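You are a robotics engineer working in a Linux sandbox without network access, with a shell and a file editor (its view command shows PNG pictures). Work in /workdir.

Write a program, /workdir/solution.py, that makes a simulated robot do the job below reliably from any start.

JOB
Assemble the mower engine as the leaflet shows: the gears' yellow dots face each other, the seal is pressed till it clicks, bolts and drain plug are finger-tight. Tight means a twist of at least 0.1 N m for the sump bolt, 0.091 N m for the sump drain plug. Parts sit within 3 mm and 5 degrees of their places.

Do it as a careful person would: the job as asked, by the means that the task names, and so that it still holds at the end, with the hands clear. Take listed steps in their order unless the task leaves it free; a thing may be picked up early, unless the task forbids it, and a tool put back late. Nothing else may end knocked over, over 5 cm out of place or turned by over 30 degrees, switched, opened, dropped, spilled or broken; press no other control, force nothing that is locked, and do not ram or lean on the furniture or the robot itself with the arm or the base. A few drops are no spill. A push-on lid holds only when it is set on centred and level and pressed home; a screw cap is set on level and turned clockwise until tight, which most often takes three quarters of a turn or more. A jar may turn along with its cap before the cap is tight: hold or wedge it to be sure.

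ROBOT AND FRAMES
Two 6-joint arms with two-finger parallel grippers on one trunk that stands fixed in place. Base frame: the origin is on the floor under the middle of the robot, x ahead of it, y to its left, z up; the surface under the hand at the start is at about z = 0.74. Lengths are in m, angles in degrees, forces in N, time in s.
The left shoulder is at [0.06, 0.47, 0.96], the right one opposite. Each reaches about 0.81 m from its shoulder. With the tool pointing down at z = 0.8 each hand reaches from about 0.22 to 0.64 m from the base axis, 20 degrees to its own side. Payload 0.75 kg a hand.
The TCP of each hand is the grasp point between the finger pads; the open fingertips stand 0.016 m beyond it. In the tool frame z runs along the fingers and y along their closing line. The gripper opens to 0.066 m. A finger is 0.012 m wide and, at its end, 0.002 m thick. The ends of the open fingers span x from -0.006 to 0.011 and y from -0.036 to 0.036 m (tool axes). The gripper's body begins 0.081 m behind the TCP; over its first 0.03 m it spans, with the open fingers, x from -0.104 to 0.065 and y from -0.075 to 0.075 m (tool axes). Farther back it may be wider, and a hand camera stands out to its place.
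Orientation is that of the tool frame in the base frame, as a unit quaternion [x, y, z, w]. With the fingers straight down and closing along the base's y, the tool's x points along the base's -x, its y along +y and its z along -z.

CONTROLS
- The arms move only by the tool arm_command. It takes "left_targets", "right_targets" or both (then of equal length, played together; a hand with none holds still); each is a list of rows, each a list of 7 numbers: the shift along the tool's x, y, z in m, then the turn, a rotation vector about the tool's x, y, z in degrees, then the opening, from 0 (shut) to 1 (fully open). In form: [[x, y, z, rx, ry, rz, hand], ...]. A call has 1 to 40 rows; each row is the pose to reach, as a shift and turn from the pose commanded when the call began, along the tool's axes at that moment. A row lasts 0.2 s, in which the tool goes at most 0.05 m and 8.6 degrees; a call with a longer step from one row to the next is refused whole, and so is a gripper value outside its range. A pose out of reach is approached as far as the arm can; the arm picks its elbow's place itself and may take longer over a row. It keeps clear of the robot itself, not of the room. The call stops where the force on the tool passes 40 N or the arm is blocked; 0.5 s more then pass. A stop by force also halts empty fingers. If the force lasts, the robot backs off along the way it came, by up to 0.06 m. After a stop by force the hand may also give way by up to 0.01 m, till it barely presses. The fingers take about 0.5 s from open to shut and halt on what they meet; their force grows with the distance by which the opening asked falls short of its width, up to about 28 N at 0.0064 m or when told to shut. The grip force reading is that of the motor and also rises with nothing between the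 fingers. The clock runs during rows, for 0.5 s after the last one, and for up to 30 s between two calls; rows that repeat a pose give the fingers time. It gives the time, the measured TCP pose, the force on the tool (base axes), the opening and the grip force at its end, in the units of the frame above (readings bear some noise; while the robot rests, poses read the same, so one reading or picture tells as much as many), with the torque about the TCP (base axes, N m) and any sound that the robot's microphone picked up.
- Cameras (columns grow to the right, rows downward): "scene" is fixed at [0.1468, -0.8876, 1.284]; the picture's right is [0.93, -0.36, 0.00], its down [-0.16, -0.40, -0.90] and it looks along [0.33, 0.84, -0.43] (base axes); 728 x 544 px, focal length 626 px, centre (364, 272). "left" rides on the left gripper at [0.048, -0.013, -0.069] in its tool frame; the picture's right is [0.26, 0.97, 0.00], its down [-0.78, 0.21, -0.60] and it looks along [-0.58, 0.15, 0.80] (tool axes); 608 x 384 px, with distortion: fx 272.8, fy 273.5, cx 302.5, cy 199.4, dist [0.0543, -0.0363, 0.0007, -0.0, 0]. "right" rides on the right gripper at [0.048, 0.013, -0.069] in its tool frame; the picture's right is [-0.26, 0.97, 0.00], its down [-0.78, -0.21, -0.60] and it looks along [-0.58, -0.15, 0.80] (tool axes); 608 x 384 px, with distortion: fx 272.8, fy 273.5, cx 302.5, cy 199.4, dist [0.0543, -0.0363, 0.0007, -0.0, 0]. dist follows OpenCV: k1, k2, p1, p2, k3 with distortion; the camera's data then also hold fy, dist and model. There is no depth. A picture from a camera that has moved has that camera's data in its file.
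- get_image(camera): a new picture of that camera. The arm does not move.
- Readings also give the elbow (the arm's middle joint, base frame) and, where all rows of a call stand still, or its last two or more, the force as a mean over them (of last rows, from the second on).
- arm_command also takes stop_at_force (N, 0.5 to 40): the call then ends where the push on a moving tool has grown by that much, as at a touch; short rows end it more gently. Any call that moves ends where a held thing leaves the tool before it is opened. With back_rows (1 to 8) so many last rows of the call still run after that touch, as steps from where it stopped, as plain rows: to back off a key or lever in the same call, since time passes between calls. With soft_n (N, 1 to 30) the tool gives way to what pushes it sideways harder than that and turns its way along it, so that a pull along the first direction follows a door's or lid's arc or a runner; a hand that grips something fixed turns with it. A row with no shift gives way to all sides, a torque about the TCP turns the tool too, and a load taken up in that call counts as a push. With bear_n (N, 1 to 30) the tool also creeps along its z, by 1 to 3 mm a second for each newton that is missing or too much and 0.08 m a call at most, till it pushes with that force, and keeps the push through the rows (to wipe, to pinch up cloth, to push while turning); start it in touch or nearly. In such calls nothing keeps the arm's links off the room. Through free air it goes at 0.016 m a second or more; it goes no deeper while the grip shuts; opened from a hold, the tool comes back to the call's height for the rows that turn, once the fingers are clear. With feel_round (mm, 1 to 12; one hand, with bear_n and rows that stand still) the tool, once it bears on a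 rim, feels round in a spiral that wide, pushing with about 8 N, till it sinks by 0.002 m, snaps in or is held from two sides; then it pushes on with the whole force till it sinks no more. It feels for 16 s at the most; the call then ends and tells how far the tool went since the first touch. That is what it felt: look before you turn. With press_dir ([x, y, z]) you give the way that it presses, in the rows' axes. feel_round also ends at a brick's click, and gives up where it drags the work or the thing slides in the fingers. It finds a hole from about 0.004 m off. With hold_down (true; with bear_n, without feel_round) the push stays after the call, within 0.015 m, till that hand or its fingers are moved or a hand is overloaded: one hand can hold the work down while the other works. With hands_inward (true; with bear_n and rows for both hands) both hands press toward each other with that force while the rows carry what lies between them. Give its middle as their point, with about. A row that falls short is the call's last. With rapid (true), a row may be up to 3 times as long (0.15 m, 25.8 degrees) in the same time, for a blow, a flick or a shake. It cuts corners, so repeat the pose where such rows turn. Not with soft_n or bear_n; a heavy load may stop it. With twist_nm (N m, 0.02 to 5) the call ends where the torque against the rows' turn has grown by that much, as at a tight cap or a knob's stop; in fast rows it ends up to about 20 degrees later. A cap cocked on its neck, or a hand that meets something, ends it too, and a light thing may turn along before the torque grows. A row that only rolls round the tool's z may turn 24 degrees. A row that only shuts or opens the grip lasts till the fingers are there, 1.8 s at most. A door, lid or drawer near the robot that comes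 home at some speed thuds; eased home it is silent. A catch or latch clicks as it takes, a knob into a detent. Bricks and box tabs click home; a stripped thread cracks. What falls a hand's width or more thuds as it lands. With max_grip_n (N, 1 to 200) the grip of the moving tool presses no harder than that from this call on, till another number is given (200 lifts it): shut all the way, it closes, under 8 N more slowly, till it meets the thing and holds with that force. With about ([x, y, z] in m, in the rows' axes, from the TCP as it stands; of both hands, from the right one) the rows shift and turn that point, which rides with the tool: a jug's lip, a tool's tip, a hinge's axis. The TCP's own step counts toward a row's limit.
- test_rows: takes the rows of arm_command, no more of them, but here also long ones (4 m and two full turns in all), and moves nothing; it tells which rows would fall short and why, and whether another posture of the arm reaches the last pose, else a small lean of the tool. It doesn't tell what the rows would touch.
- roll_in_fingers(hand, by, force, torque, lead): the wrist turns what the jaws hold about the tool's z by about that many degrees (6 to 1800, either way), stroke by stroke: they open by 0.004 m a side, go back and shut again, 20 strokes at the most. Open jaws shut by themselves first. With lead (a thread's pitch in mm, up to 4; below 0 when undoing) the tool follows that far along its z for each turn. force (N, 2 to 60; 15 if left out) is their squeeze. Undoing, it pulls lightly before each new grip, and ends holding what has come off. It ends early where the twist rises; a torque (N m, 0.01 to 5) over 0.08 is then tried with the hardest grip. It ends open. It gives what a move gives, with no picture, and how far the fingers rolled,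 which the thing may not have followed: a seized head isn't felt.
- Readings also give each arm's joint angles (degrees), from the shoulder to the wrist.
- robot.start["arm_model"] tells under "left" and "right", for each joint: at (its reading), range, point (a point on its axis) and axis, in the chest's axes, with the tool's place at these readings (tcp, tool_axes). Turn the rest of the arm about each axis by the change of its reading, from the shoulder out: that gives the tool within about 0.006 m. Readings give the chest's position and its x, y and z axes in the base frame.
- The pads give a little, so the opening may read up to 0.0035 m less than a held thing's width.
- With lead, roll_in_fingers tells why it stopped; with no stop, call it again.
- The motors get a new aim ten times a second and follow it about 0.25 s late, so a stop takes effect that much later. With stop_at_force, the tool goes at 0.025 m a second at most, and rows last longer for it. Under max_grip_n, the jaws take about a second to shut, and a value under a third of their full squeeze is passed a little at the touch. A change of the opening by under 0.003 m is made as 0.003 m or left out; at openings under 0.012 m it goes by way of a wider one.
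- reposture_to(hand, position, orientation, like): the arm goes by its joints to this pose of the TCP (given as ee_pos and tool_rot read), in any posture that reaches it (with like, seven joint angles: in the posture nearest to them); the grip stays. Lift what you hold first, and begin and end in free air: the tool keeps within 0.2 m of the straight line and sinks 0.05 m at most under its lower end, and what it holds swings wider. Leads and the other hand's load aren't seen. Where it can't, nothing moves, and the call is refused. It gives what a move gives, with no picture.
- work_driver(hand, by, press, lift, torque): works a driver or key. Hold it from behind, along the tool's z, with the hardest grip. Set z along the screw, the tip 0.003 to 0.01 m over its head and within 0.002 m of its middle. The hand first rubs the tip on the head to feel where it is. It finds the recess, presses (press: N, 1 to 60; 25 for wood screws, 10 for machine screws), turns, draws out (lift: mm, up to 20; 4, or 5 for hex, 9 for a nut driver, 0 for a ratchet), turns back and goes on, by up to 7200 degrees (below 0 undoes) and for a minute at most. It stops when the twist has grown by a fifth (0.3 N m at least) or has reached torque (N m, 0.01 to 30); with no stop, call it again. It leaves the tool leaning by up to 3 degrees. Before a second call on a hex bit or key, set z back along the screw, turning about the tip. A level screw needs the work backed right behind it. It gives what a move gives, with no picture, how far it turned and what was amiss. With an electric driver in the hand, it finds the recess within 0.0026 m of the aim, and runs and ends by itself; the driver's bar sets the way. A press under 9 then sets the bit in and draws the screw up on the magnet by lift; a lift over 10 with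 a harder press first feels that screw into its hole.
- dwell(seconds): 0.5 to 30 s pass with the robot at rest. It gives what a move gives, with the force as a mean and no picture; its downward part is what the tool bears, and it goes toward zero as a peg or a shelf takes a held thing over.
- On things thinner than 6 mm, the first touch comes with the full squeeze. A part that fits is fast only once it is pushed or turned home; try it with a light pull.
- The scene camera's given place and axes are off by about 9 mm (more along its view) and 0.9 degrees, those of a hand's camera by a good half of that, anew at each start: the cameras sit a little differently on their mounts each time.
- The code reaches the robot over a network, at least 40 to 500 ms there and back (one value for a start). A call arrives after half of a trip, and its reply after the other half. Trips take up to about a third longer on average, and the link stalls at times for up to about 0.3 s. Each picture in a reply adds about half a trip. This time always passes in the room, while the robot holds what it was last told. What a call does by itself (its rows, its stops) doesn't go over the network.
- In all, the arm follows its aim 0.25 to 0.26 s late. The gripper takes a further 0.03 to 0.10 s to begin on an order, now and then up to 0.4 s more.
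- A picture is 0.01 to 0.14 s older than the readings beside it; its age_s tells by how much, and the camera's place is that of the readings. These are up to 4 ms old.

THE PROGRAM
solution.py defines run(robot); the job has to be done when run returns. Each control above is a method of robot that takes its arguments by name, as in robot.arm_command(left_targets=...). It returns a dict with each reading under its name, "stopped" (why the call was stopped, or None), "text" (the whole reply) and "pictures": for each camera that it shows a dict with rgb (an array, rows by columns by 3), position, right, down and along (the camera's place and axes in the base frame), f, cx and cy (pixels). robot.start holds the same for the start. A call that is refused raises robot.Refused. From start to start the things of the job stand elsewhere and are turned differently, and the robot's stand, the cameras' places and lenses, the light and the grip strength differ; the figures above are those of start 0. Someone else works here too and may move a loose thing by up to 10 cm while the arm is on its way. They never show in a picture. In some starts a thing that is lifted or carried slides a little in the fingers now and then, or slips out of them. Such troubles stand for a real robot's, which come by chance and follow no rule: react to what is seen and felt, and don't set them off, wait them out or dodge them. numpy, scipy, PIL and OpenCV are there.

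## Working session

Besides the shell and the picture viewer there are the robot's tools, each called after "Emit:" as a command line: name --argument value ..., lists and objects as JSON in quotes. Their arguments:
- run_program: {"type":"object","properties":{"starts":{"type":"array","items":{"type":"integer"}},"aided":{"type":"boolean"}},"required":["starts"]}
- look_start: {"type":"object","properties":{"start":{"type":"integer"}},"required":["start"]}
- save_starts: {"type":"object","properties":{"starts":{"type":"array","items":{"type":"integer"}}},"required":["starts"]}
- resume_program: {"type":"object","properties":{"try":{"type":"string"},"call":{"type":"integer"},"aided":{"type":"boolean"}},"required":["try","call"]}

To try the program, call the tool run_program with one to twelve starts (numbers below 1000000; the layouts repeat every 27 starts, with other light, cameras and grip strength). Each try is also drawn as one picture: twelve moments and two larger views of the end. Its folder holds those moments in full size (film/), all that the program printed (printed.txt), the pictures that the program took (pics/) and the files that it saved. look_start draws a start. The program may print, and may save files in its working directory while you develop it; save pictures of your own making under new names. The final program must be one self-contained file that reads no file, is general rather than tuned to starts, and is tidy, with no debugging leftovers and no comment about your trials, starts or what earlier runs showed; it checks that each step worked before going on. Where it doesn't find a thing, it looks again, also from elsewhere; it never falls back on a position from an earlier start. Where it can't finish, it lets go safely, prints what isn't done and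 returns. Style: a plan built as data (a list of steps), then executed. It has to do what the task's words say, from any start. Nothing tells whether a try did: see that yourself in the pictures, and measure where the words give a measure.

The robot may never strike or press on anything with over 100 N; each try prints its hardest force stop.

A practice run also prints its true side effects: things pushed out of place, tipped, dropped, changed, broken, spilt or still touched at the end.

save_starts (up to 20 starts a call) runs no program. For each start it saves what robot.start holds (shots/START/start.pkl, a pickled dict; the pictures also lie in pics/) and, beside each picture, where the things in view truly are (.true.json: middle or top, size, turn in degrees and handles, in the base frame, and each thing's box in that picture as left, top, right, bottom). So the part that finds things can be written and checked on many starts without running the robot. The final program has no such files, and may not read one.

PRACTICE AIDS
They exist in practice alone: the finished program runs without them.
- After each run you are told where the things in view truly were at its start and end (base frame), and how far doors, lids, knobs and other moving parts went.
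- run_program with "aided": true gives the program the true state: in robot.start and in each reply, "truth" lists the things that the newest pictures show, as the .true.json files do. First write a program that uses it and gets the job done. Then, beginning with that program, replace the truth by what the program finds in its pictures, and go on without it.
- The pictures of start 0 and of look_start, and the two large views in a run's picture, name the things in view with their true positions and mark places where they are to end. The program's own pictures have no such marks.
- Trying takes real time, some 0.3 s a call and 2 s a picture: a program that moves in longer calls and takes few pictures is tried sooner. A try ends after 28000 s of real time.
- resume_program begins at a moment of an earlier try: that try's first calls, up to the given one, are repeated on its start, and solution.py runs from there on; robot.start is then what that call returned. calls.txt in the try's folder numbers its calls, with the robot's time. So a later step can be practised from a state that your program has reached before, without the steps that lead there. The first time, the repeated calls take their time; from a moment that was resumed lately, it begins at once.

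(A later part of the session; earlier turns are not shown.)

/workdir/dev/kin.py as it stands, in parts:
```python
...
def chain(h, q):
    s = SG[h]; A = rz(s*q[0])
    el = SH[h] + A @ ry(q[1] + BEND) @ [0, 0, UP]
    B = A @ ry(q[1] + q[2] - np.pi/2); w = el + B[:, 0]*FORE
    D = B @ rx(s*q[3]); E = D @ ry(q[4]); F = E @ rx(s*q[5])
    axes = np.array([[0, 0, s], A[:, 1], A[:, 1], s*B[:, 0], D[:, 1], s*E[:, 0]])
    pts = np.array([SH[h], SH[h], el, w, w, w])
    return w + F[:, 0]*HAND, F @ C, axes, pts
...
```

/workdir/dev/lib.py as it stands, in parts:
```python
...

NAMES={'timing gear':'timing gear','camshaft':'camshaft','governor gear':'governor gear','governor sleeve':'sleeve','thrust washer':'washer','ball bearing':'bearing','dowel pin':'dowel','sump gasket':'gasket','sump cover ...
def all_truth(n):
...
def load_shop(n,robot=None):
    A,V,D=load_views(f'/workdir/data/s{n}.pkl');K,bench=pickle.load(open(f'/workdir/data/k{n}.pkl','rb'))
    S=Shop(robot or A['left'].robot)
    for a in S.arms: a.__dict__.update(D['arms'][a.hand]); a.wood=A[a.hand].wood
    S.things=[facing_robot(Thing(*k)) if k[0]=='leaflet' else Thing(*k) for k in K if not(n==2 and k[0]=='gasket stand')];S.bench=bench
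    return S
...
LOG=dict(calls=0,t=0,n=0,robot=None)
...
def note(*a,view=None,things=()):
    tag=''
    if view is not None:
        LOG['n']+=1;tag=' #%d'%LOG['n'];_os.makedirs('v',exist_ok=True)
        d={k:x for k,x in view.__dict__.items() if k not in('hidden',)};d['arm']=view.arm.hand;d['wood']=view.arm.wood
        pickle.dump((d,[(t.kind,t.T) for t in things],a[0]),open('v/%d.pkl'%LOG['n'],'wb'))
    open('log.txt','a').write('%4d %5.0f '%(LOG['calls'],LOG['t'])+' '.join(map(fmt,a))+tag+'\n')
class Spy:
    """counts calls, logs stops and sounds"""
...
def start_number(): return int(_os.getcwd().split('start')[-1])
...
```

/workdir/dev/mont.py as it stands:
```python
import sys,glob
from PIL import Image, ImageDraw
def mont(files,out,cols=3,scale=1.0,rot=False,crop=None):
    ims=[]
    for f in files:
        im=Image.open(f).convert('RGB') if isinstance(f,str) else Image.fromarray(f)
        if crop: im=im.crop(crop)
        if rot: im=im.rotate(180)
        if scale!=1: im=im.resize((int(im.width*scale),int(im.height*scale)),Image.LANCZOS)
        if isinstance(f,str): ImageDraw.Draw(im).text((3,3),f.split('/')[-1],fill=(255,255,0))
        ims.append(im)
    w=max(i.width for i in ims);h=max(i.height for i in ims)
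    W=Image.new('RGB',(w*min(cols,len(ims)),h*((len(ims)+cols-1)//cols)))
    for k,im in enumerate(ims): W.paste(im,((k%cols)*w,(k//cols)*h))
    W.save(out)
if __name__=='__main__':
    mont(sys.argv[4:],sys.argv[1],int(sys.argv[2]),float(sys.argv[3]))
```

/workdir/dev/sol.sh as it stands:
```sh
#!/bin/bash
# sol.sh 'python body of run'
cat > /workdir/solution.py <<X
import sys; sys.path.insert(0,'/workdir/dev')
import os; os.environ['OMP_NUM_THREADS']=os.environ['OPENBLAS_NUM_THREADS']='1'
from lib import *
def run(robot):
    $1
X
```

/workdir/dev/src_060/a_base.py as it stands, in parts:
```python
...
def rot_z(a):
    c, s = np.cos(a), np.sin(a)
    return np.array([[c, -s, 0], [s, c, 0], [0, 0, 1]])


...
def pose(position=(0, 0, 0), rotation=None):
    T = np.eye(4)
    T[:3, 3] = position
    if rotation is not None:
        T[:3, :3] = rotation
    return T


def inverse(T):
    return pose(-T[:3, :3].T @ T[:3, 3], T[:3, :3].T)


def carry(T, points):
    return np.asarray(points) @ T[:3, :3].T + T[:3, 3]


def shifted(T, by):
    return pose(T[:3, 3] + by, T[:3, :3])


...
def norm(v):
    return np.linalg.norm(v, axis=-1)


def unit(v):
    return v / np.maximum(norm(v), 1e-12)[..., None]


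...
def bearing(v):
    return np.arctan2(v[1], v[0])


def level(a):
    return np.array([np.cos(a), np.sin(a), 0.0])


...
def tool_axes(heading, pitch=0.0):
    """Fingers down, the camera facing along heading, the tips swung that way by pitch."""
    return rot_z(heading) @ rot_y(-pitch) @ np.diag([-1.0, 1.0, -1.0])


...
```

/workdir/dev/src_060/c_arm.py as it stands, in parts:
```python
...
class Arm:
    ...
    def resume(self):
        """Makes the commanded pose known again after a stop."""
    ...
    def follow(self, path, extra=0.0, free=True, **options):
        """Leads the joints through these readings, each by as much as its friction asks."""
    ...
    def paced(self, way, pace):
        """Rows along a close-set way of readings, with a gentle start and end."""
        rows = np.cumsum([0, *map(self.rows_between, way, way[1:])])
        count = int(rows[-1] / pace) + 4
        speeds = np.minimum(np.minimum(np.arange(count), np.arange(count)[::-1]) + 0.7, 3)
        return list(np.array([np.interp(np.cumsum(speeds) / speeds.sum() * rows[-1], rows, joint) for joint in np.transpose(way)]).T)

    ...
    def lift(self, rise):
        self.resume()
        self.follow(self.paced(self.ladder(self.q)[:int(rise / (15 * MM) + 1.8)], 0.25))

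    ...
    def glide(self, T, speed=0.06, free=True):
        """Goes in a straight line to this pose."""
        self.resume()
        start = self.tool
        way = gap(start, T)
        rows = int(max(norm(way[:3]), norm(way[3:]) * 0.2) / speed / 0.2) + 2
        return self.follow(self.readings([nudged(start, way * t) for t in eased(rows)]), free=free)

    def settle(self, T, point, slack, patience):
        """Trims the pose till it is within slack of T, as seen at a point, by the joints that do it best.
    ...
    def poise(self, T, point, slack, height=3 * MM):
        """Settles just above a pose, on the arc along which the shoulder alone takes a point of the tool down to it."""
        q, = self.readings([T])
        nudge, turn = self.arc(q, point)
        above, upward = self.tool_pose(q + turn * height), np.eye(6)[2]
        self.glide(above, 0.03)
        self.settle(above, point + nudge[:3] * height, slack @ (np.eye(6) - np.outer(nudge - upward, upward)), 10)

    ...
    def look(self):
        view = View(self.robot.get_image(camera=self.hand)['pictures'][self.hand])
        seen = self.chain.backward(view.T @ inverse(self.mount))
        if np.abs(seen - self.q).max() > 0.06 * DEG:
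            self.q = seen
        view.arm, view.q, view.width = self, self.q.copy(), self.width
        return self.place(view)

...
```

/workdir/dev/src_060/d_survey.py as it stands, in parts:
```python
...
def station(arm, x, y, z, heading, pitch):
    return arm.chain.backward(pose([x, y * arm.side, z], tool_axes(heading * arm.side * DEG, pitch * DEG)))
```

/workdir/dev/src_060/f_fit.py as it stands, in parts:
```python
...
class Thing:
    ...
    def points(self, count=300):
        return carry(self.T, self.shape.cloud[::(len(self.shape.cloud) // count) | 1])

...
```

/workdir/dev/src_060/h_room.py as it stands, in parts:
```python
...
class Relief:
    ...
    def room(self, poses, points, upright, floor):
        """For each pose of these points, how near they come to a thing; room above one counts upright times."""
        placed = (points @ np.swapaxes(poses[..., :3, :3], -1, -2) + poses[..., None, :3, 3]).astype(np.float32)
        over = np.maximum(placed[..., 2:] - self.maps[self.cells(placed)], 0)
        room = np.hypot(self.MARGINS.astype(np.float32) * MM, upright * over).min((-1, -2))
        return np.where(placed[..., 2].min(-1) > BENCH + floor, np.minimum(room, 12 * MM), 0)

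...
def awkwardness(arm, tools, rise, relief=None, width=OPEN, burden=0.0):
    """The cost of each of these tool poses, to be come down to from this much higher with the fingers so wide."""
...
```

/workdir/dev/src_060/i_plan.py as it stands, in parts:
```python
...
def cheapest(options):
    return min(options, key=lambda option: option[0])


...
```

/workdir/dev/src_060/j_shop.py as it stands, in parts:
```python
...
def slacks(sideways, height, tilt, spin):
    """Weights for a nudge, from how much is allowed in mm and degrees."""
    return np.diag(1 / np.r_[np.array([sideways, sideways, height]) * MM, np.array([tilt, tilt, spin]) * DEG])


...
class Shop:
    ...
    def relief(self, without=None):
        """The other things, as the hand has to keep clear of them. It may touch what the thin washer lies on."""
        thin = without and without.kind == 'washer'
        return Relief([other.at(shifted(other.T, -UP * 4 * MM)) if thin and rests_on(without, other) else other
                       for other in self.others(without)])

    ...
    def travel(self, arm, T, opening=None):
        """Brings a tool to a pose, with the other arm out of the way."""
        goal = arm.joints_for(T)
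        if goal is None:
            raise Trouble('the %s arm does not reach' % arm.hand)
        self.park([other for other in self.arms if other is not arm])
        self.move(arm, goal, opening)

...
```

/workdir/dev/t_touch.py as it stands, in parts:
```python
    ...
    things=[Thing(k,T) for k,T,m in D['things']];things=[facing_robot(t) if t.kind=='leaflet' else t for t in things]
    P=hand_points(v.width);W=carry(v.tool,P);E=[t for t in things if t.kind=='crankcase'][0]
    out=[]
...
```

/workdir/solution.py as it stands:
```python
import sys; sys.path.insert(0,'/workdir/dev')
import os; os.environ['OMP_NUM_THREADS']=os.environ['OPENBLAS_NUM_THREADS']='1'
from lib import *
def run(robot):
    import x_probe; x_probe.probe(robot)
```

View /workdir/v/a.png

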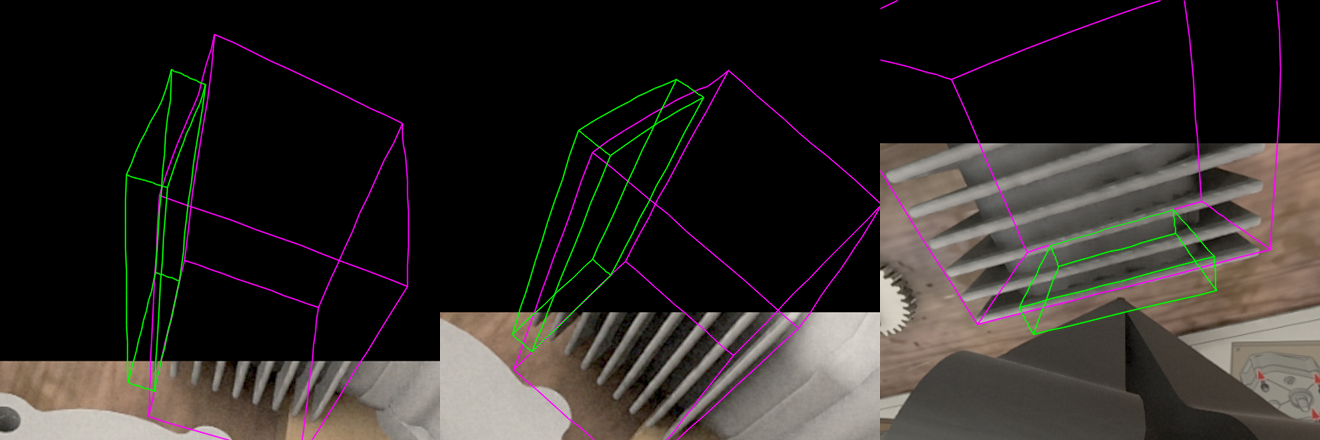

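```bash
cd /workdir/dev; cat > x_probe.py <<'X'
from lib import *
def probe(robot):
    n=start_number();S=load_shop(n,Spy(robot));S.surveys=1
    for a in S.arms: a.resume(); a.follow(a.paced(np.linspace(a.q,station(a,*PARK),20),1.)+[station(a,*PARK)])
    E=[t for t in S.things if t.kind=='crankcase'][0]
    if n==51:
      for x,y in [(168,0),(172,0),(176,0),(163,28),(163,35),(163,39),(163,44),(120,51),(120,55)]:
        try:
            p=carry(E.T,np.array([x,y,80])*MM);a=S.arms[0]
            tool=pose(p,tool_axes(0 if y==0 else 0.01,0))@pose(-TIP)
            if y==0: tool=pose(p,tool_axes(90*DEG,0))@pose(-TIP)
            S.travel(a,tool,0.0)
            a.settle(tool,p,slacks(.7,2,1,3),4)
            for k in range(2,9):
                a.glide(shifted(tool,-UP*4*MM*k),0.03,free=False)
                if a.tool[2,3]>tool[2,3]-4*MM*k+4*MM: break
            note('probe',(x,y),carry(inverse(E.T),carry(a.tool,TIP))/MM,a.force)
            a.glide(tool)
        except Trouble as e: note('T',e)
      return
    def truth(t):
        E=[e for e in LOG['robot'].truth if NAMES.get(e['name'])==t.kind];e=min(E,key=lambda e:norm(np.subtract(e['centre'],t.middle)))
        return np.array(e['centre']),e['yaw'],e['tilt']
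    bolts=[t for t in S.things if t.kind=='bolt'];one=lambda k:[t for t in S.things if t.kind==k][0]
    jobs=[(b,m) for b,m in zip(bolts,('head along','head across','shank across','push across') if n==30 else ('head back','shank along','push across','head along'))]+[(one(k),'top') for k in('governor gear','bearing','dowel','seal')]
    for t,mode in jobs:
        try:
            a=min(S.arms,key=lambda a:norm(a.chain.shoulder-t.middle));R=S.relief(t)
            ax=unit(t.T[:3,2]*[1,1,0]);P=t.points(3000)
            if t.kind=='bolt':
                c=carry(t.T,UP*(44 if 'head' in mode else 31)*MM);c[2]=BENCH+(14.5 if 'head' in mode else 10.5)*MM
                ways=[ax] if 'along' in mode else [-ax] if 'back' in mode else [np.cross(UP,ax),-np.cross(UP,ax)]
            else:
                c=P[P[:,2]>P[:,2].max()-.6*MM];c=c[norm(c-a.chain.shoulder).argmin()] if t.kind!='dowel' else c.mean(0)
                c=c+unit((t.middle-c)*[1,1,0])*3*MM*(t.kind!='dowel');ways=[level(w) for w in np.arange(0,6.2,.5)]
            way=max(ways,key=lambda w:R.room(np.array([pose(w*d*MM+UP*2*MM) for d in(15,30,45,60)]),P[::10],3.,0).sum()-.002*norm(t.middle+w*.04-[.45,0,.74]))
            if 'push' in mode: c=c-way*14*MM;c[2]=BENCH+3*MM
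            opts=[]
            for sl,h,r in itertools.product((20,30,40),(-20,0,20),(0,180)):
                ax3=tool_axes(bearing(c-a.chain.shoulder)+h*DEG,sl*DEG)@rot_z(r*DEG);tips=np.array([(-1,0,15),(9,0,15)])*MM;tip=tips[(tips@ax3[2]).argmin()]
                T=pose(c,ax3)@pose(-tip);opts.append((awkwardness(a,np.array([T,shifted(T,way*.04)]),HOVER,R,0.).max(),T))
            cost,T=cheapest(opts)
            if not np.isfinite(cost): note('skip',t.kind,mode);continue
            S.travel(a,shifted(T,UP*HOVER),0.0);a.look();c0,y0,t0=truth(t)
            a.poise(T,c,slacks(.7,1.5,1,3),5*MM);deep=0 if 'push' in mode else 3*MM
            a.dip(a.tool[2,3]-T[2,3]+deep);z=(a.tool[2,3]-T[2,3])/MM;f=a.force
            a.glide(shifted(T,way*.04-UP*deep),.02,free=False);g=gap(shifted(T,way*.04),a.tool)[:3]/MM;f2=a.force
            a.lift(HOVER);a.look();c1,y1,t1=truth(t)
            note('drag',t.kind,mode,'z',z,f,'end',g,f2,'moved along %.0f across %.0f'%((c1-c0)@way/MM,np.cross(way,c1-c0)[2]/MM),'yaw',y1-y0,'tilt',t0,t1)
            t.T=shifted(t.T,c1-c0)
        except Trouble as e: note('T',t.kind,mode,e)
X
./sol.sh "import x_probe; x_probe.probe(robot)"
```

```text
(no output)
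```

Emit:
run_program --starts '[51,30,33]' --aided true

```text
start 51: the program ran to its end; ended at 123 s after 94 calls; force stops 0; side effects: none; picture: runs/061_start51/film.png
truly, at the start (base frame, m): timing gear middle [0.624, 0.161, 0.747], turned 30.0 degrees; camshaft middle [0.527, -0.12, 0.783], turned -40.0 degrees; governor gear middle [0.324, -0.039, 0.749], turned 173.0 degrees; governor sleeve middle [0.324, 0.222, 0.749], turned -37.0 degrees; thrust washer middle [0.399, 0.062, 0.753], turned -132.0 degrees; ball bearing middle [0.403, 0.057, 0.746], turned -90.0 degrees; dowel pin middle [0.566, 0.161, 0.75], turned 132.0 degrees; dowel pin middle [0.461, 0.047, 0.75], turned -120.0 degrees; sump gasket middle [0.393, 0.54, 0.755], turned -92.0 degrees; sump cover middle [0.574, 0.437, 0.76], turned -88.0 degrees; drive pulley middle [0.615, 0.043, 0.751], turned -3.0 degrees; oil seal middle [0.316, 0.369, 0.744], turned -109.0 degrees; sump drain plug middle [0.611, -0.046, 0.75], turned 88.0 degrees; sump bolt middle [0.31, -0.129, 0.746], turned 180.0 degrees; sump bolt middle [0.381, -0.079, 0.746], turned -166.0 degrees; sump bolt middle [0.626, -0.148, 0.747], turned 30.0 degrees
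truly, at the end (base frame, m): timing gear middle [0.624, 0.161, 0.747], turned 30.0 degrees; camshaft middle [0.527, -0.12, 0.783], turned -40.0 degrees; governor gear middle [0.324, -0.039, 0.749], turned 173.0 degrees; governor sleeve middle [0.324, 0.222, 0.749], turned -37.0 degrees; thrust washer middle [0.399, 0.062, 0.753], turned -132.0 degrees; ball bearing middle [0.403, 0.057, 0.746], turned -90.0 degrees; dowel pin middle [0.566, 0.161, 0.75], turned 132.0 degrees; dowel pin middle [0.461, 0.047, 0.75], turned -120.0 degrees; sump gasket middle [0.393, 0.54, 0.755], turned -92.0 degrees; sump cover middle [0.574, 0.437, 0.76], turned -88.0 degrees; drive pulley middle [0.615, 0.043, 0.751], turned -3.0 degrees; oil seal middle [0.316, 0.369, 0.744], turned -109.0 degrees; sump drain plug middle [0.611, -0.046, 0.75], turned 88.0 degrees; sump bolt middle [0.31, -0.129, 0.746], turned 180.0 degrees; sump bolt middle [0.381, -0.079, 0.746], turned -166.0 degrees; sump bolt middle [0.626, -0.148, 0.747], turned 30.0 degrees

start 30: the program ran to its end; ended at 150 s after 76 calls; force stops 0; side effects: none; picture: runs/061_start30/film.png
truly, at the start (base frame, m): timing gear middle [0.431, -0.2, 0.747], turned -153.0 degrees; camshaft middle [0.643, -0.378, 0.778], turned 62.0 degrees; governor gear middle [0.609, -0.122, 0.749], turned 91.0 degrees; governor sleeve middle [0.516, -0.434, 0.749], turned 118.0 degrees; thrust washer middle [0.43, -0.125, 0.741], turned -10.0 degrees; ball bearing middle [0.534, 0.173, 0.746], turned -38.0 degrees; dowel pin middle [0.559, -0.444, 0.75], turned 126.0 degrees; dowel pin middle [0.401, -0.267, 0.75], turned -92.0 degrees; sump gasket middle [0.377, 0.305, 0.755], turned -84.0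 degrees; sump cover middle [0.664, 0.33, 0.76], turned -114.0 degrees; drive pulley middle [0.327, -0.439, 0.751], turned 175.0 degrees; oil seal middle [0.317, -0.353, 0.744], turned -114.0 degrees; sump drain plug middle [0.337, -0.234, 0.75], turned 18.0 degrees; sump bolt middle [0.427, -0.329, 0.746], turned -43.0 degrees; sump bolt middle [0.452, 0.155, 0.746], turned -86.0 degrees; sump bolt middle [0.357, -0.162, 0.747], turned -169.0 degrees
truly, at the end (base frame, m): timing gear middle [0.431, -0.2, 0.747], turned -153.0 degrees; camshaft middle [0.643, -0.378, 0.778], turned 62.0 degrees; governor gear middle [0.602, -0.156, 0.749], turned 90.0 degrees; governor sleeve middle [0.516, -0.434, 0.749], turned 118.0 degrees; thrust washer middle [0.43, -0.125, 0.741], turned -10.0 degrees; ball bearing middle [0.542, 0.165, 0.746], turned -38.0 degrees; dowel pin middle [0.559, -0.444, 0.75], turned 126.0 degrees; dowel pin middle [0.396, -0.256, 0.745], turned -154.0 degrees; sump gasket middle [0.377, 0.305, 0.755], turned -84.0 degrees; sump cover middle [0.664, 0.33, 0.76], turned -114.0 degrees; drive pulley middle [0.327, -0.439, 0.751], turned 175.0 degrees; oil seal middle [0.317, -0.353, 0.744], turned -114.0 degrees; sump drain plug middle [0.337, -0.234, 0.75], turned 18.0 degrees; sump bolt middle [0.435, -0.305, 0.746], turned 58.0 degrees; sump bolt middle [0.352, -0.163, 0.746], turned 136.0 degrees; sump bolt middle [0.589, -0.049, 0.746], turned 3.0 degrees

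start 33: the program ran to its end; ended at 113 s after 55 calls; force stops 0; side effects: none; picture: runs/061_start33/film.png
truly, at the start (base frame, m): timing gear middle [0.278, -0.077, 0.747], turned 128.0 degrees; camshaft middle [0.482, -0.058, 0.778], turned 109.0 degrees; governor gear middle [0.384, -0.101, 0.749], turned -48.0 degrees; governor sleeve middle [0.339, -0.381, 0.749], turned 82.0 degrees; thrust washer middle [0.352, -0.274, 0.741], turned 156.0 degrees; ball bearing middle [0.264, 0.163, 0.746], turned -12.0 degrees; dowel pin middle [0.531, -0.411, 0.75], turned -6.0 degrees; dowel pin middle [0.573, -0.027, 0.75], turned 175.0 degrees; sump gasket middle [0.377, 0.357, 0.755], turned -62.0 degrees; sump cover middle [0.604, 0.337, 0.76], turned -173.0 degrees; drive pulley middle [0.29, -0.349, 0.751], turned 88.0 degrees; oil seal middle [0.703, -0.325, 0.744], turned 109.0 degrees; sump drain plug middle [0.48, -0.41, 0.75], turned 68.0 degrees; sump bolt middle [0.359, -0.421, 0.746], turned -147.0 degrees; sump bolt middle [0.485, -0.364, 0.746], turned -140.0 degrees; sump bolt middle [0.263, -0.151, 0.747], turned -120.0 degrees
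truly, at the end (base frame, m): timing gear middle [0.278, -0.077, 0.747], turned 128.0 degrees; camshaft middle [0.482, -0.058, 0.778], turned 109.0 degrees; governor gear middle [0.382, -0.101, 0.749], turned -49.0 degrees; governor sleeve middle [0.339, -0.381, 0.749], turned 82.0 degrees; thrust washer middle [0.352, -0.274, 0.741], turned 156.0 degrees; ball bearing middle [0.264, 0.163, 0.746], turned -12.0 degrees; dowel pin middle [0.54, -0.4, 0.745], turned -39.0 degrees; dowel pin middle [0.573, -0.027, 0.75], turned 175.0 degrees; sump gasket middle [0.377, 0.357, 0.755], turned -62.0 degrees; sump cover middle [0.604, 0.337, 0.76], turned -173.0 degrees; drive pulley middle [0.29, -0.349, 0.751], turned 88.0 degrees; oil seal middle [0.703, -0.325, 0.744], turned 109.0 degrees; sump drain plug middle [0.48, -0.41, 0.75], turned 68.0 degrees; sump bolt middle [0.352, -0.42, 0.746], turned -144.0 degrees; sump bolt middle [0.496, -0.37, 0.746], turned 86.0 degrees; sump bolt middle [0.263, -0.151, 0.747], turned -120.0 degrees
```

```bash
cd /workdir/runs; ls -d 06*; cat 061_start51/log.txt 061_start30/log.txt 061_start33/log.txt | cut -c11-170
```

```text
060_start28
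060_start30
060_start32
060_start33
060_start45
060_start48
060_start50
060_start52
061_start30
061_start33
061_start51
 probe (168 0) [168.5 0.1 50.3] [0.7 0.0 2.2]
 probe (172 0) [171.5 0.2 48.3] [-3.1 1.0 0.8]
 probe (176 0) [176.0 -0.6 50.6] [0.9 -1.2 2.0]
 probe (163 28) [163.5 27.6 65.9] [-3.3 1.5 8.1]
 probe (163 35) [164.1 35.9 52.2] [0.9 0.5 3.7]
 probe (163 39) [164.6 39.1 51.1] [1.3 -0.4 2.8]
 probe (163 44) [164.5 44.7 51.7] [2.1 -0.3 3.7]
 probe (120 51) [119.6 51.9 48.9] [1.0 0.8 3.3]
 probe (120 55) [119.3 55.4 48.1] [-0.1 -0.4 1.7]
 drag bolt head along z -0.55 [0.2 0.6 2.5] end [-0.5 -1.1 -2.2] [-3.1 -2.0 1.2] moved along -5 across 0 yaw 305.00 tilt 82 82
 drag bolt head across z 1.49 [0.5 1.0 1.9] end [1.0 0.4 -0.3] [-8.3 -5.6 2.4] moved along 0 across 0 yaw 0.00 tilt 82 82
 drag bolt shank across z 0.80 [-2.7 2.4 5.9] end [-1.2 0.8 -3.9] [0.7 -1.0 1.2] moved along 2 across 0 yaw 110.00 tilt 82 82
 drag bolt push across z -1.57 [1.0 -0.5 1.1] end [-2.2 -1.7 -1.8] [-2.4 -1.7 1.3] moved along 21 across -13 yaw 101.00 tilt 82 82
 drag governor gear top z 0.33 [-1.7 -1.4 4.1] end [-0.1 3.9 0.7] [7.8 4.4 -0.1] moved along 35 across 0 yaw -1.00 tilt 0 0
 drag bearing top z 1.33 [-0.4 0.4 5.1] end [1.3 2.1 -0.0] [-6.1 4.2 3.6] moved along 11 across -0 yaw 0.00 tilt 0 0
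 drag dowel top z 0.10 [-0.6 0.8 8.9] end [0.3 -1.0 -3.8] [-2.1 -3.0 2.3] moved along 12 across -0 yaw -62.00 tilt 0 90
 skip seal top
 skip bolt head back
 drag bolt shank along z 3.56 [-1.9 0.0 9.0] end [-0.6 -2.0 -3.2] [-3.9 -1.7 1.8] moved along 12 across -3 yaw 226.00 tilt 82 82
 drag bolt push across z 0.10 [-1.1 -1.3 0.9] end [-1.2 -0.5 0.5] [1.8 1.3 -3.1] moved along 0 across 0 yaw 0.00 tilt 82 82
 drag bolt head along z -0.79 [-1.4 1.3 8.1] end [-0.6 0.1 -3.9] [-2.8 0.7 2.1] moved along -7 across -2 yaw 3.00 tilt 82 82
 drag governor gear top z 0.38 [-2.0 -2.1 4.1] end [0.2 -0.2 -3.7] [3.6 3.8 -3.0] moved along 2 across 0 yaw -1.00 tilt 0 0
 skip bearing top
 drag dowel top z 0.41 [-3.1 0.0 6.4] end [-0.4 -1.0 -2.1] [-3.9 0.1 1.4] moved along 14 across -2 yaw -33.00 tilt 0 90
 drag seal top z 0.80 [1.3 0.3 2.3] end [-0.9 0.1 -4.2] [4.5 2.6 -3.0] moved along 0 across -0 yaw 0.00 tilt 0 0
```

```bash
cd /workdir/dev
grep -n "TROUBLE" -B6 ../runs/060_start32/log.txt | grep -B6 'lift its\|plug is' | cut -d- -f2- | cut -c1-120; grep -c haul ../runs/060_start32/log.txt; grep -A4 'lift its' ../runs/060_start32/log.txt | cut -c1-120; echo; for n in 45 48 30 33; do grep -B3 -A1 'STOPPED.*force on' ../runs/060_start$n/log.txt | cut -c1-105| head -5; echo; done; grep -B8 'TROUBLE' ../runs/060_start52/log.txt | cut -c1-110
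```

```text
 419   644 pick cover left 13.64 H(27,0,0) 30.00
 421   653 recognise cover [-0.2 0.3 0.4 0.0 0.0 0.0] 0.94 #66
 430   663 at grip [-1.1 -0.6 0.3 0.1 1.1 -0.1]
 431   663 recognise cover [0.1 -0.3 0.1 0.0 0.0 -0.0] 0.90 #67
 432   665 shut 44.40 32.80 [-0.7 0.0 -0.6 -0.0 -1.0 0.1]
 433   667 STOPPED stopped in row 8 (left hand): the held thing left the tool; the commanded pose is now the measured on
247: 433   667 TROUBLE the left arm cannot lift its load
-
1088  2206 stroke 19 36.80 11.90 [-0.7 0.8 0.1] [-1.5 -2.7 0.2]
1092  2211 gauge bolt [-0.0 -0.8 0.6 -0.0 -0.0 144.5] 0.64 0.90 #115
1092  2211 true bolt z 0.2 yaw -135.00 tilt 0 engine -64.9
1092  2211 ===== 14 plug real 3595 cpu 99
1092  2211 pick plug right 6.54 H(11.2,0,0) 16.18
1095  2220 recognise plug [-1.9 -0.2 0.0 0.1 1.2 -8.9] 0.57 #116
453:1095  2220 TROUBLE the plug is not where it was
52
 433   667 TROUBLE the left arm cannot lift its load
 434   667 slid? 0.08 0.21 [-20.3 0.1 -20.4 0.3 -32.9 -0.5]
 434   667 measure cover [0.2 -0.0 0.0 -0.1 0.3 0.1] 0.08 0.00 #68
 507   818 stock cover [0.7 0.3 0.8] 0.52
 507   818 stock seal [0.7 -0.4 0.7] 0.80

1252  2250 measure plug [-1.0 0.0 -0.3 0.2 0.7 0.5] 1.12 14.80 #137
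1254  2254 measure plug [-0.1 -0.2 0.5 -0.1 0.5 -0.3] 1.00 14.80 #138
1258  2258 over mouth [-0.4 -0.4 -3.2 -0.3 0.2 -0.3]
1259  2259 STOPPED stopped in row 4 (right hand): the force on the tool passed its limit at 40 N (the rea
1259  2259 dipped 2.50 [0.2 -0.4 0.0 -0.4 -0.0 -0.4] [-0.2 0.2 -0.2]

 462  1070 bear 11 [-0.7 0.6 3.6 0.3 0.2 0.1] [-2.4 2.2 17.4]
 463  1072 bear 14 [-1.0 0.9 3.7 0.3 0.2 0.0] [-1.6 1.2 19.0]
 464  1073 bear 17 [-1.3 0.7 3.6 0.3 0.2 -0.1] [-3.4 4.0 30.3]
 465  1076 STOPPED stopped in row 5 (left hand): the force on the tool passed its limit at 40 N (the read
 465  1076 bear 20 [-1.6 0.6 3.9 0.1 0.4 -0.2] [2.4 -2.4 0.3]

 506   847 bear 17 [0.4 -1.6 3.0 -0.4 0.1 0.1] [0.1 1.1 26.1]
 507   848 bear 20 [0.4 -1.2 2.9 -0.3 0.1 0.1] [1.4 1.8 31.3]
 508   850 bear 23 [-0.4 -0.8 2.7 -0.3 0.1 0.2] [-7.4 -7.2 27.7]
 509   852 STOPPED stopped in row 5 (right hand): the force on the tool passed its limit at 42 N (the rea
 509   852 bear 26 [-0.3 -0.4 3.3 -0.3 -0.1 0.4] [-1.0 -1.0 0.0]

 267   442 bear 17 [0.1 0.2 9.2 0.4 0.2 0.1] [0.9 -0.9 19.3]
 268   444 bear 17 [0.0 0.2 6.2 0.4 0.3 0.1] [2.3 -2.0 20.2]
 269   445 bear 17 [0.0 0.4 4.5 0.3 0.1 0.1] [1.4 -2.1 20.2]
 270   447 STOPPED stopped in row 5 (left hand): the force on the tool passed its limit at 40 N (the read
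 270   447 bear 17 [-0.7 0.6 3.5 0.4 0.2 -0.0] [-3.0 2.7 -0.2]

 660  1574 at grip [-0.4 -0.7 0.1 -0.5 0.0 -0.0]
 661  1574 recognise bolt [0.0 -0.1 0.2 -0.0 -0.6 -0.0] 1.29 #81
 662  1576 shut 11.80 33.60 [-0.4 -0.0 0.6 -9.2 -0.6 -7.8]
 663  1578 STOPPED stopped in row 6 (right hand): the held thing left the tool; the commanded pose is now the 
 664  1578 slid? 0.44 0.84 [-12.7 -0.8 16.7 2.0 -26.5 0.6]
 664  1578 measure bolt [-12.7 -0.8 16.7 2.0 -26.5 0.6] 0.84 0.00 #82
 667  1582 slid? 0.41 0.73 [-18.3 -0.7 13.0 2.6 -33.2 0.7]
 667  1582 measure bolt [-18.3 -0.7 13.0 2.6 -33.2 0.7] 0.73 0.00 #83
 667  1582 TROUBLE the bolt is not in the fingers
```

```bash
cd /workdir/dev; grep -B42 'does not go in' ../runs/060_start45/log.txt | grep -v 'bear ' | cut -c1-110 | tail -22; grep -A7 'does not go in' ../runs/060_start45/log.txt | cut -c1-110; for n in 45 50 52 30 33; do grep '=====' ../runs/060_start$n/log.txt | awk '{printf "%d ", $2-p; p=$2} END{print ""}'; done
```

```text
1018  1847 dipped 2.15 [-0.8 -1.6 0.0 -0.5 0.4 0.4] [-3.2 -5.5 11.1]
1020  1848 slid? 0.85 1.04 [-6.2 -0.5 11.7 0.4 -3.5 0.3]
1020  1848 measure bolt [0.4 -0.0 -0.5 0.2 0.8 0.1] 0.85 12.00 #122
1026  1853 over mouth [-0.2 -1.0 -3.2 -0.5 -0.2 0.4]
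1027  1855 dipped 2.38 [-2.1 -1.0 0.0 -0.7 -0.3 0.6] [-2.8 -4.1 8.2]
1029  1856 slid? 0.87 1.05 [-7.0 -0.4 12.6 0.2 -4.4 0.3]
1029  1856 measure bolt [0.2 -0.0 -0.3 0.1 0.3 0.0] 0.87 12.00 #123
1038  1864 over mouth [-0.6 -0.6 -4.2 -0.4 1.0 -1.2]
1039  1866 dipped 2.14 [-0.7 -2.7 0.0 -0.6 0.5 -0.6] [-4.0 -4.7 10.1]
1041  1867 slid? 0.89 1.02 [-4.5 -0.3 9.5 0.2 -1.5 0.1]
1041  1867 measure bolt [0.3 0.0 -0.4 0.2 0.6 0.1] 0.89 12.00 #124
1051  1876 over mouth [-0.0 -1.2 -3.4 -0.3 0.9 -1.3]
1052  1878 dipped 2.09 [-0.1 -0.6 0.0 -0.7 0.4 -1.0] [-4.0 -5.8 9.6]
1054  1879 slid? 0.86 0.99 [-5.9 -0.5 11.3 0.5 -3.4 0.3]
1054  1879 measure bolt [0.0 -0.0 -0.0 0.1 0.1 0.0] 0.86 12.00 #125
1060  1884 over mouth [-0.2 -0.9 -3.1 -0.2 0.7 -1.0]
1061  1886 dipped 2.40 [-2.0 -1.7 0.0 -0.5 0.3 -0.5] [-3.5 -4.9 8.6]
1063  1887 slid? 0.86 1.00 [-4.8 -0.4 9.5 0.4 -3.5 0.0]
1063  1887 measure bolt [0.2 0.0 -0.2 -0.0 0.3 0.0] 0.86 12.00 #126
1067  1891 over mouth [-0.5 -0.4 -3.2 -0.6 -0.5 0.8]
1068  1893 dipped 2.05 [0.7 -2.3 0.0 -0.9 -1.0 1.4] [-4.3 -5.9 11.1]
1068  1893 TROUBLE the bolt does not go in
1068  1893 TROUBLE the bolt does not go in
1069  1893 slid? 0.83 1.06 [-6.0 -0.5 11.4 0.5 -3.5 0.3]
1069  1893 measure bolt [-0.3 0.2 0.4 -0.3 -0.4 0.0] 0.83 12.00 #127
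1071  1901 slid? 1.04 1.17 [-1.3 -0.0 3.6 -0.3 -2.8 -0.2]
1071  1901 measure bolt [-1.3 -0.0 3.6 -0.3 -2.8 -0.2] 1.17 12.00 #128
1074  1904 down [-1.3 -0.9 0.5 0.2 0.1 0.2]
1150  2047 found
1150  2047 pick bolt right 6.44 H(40.3,0,0) 41.72
9 79 71 38 57 78 91 121 100 46 420 169 245 224 484 178 116 69 
9 50 40 40 42 37 274 125 85 49 168 180 354 238 615 171 72 34 
9 49 76 35 30 37 109 109 106 64 741 192 385 256 228 192 67 40 
9 62 232 35 33 40 139 182 124 57 405 233 301 207 219 196 81 58 
9 53 94 56 65 56 119 142 121 50 129 216 328 237 202 189 815 58 
```

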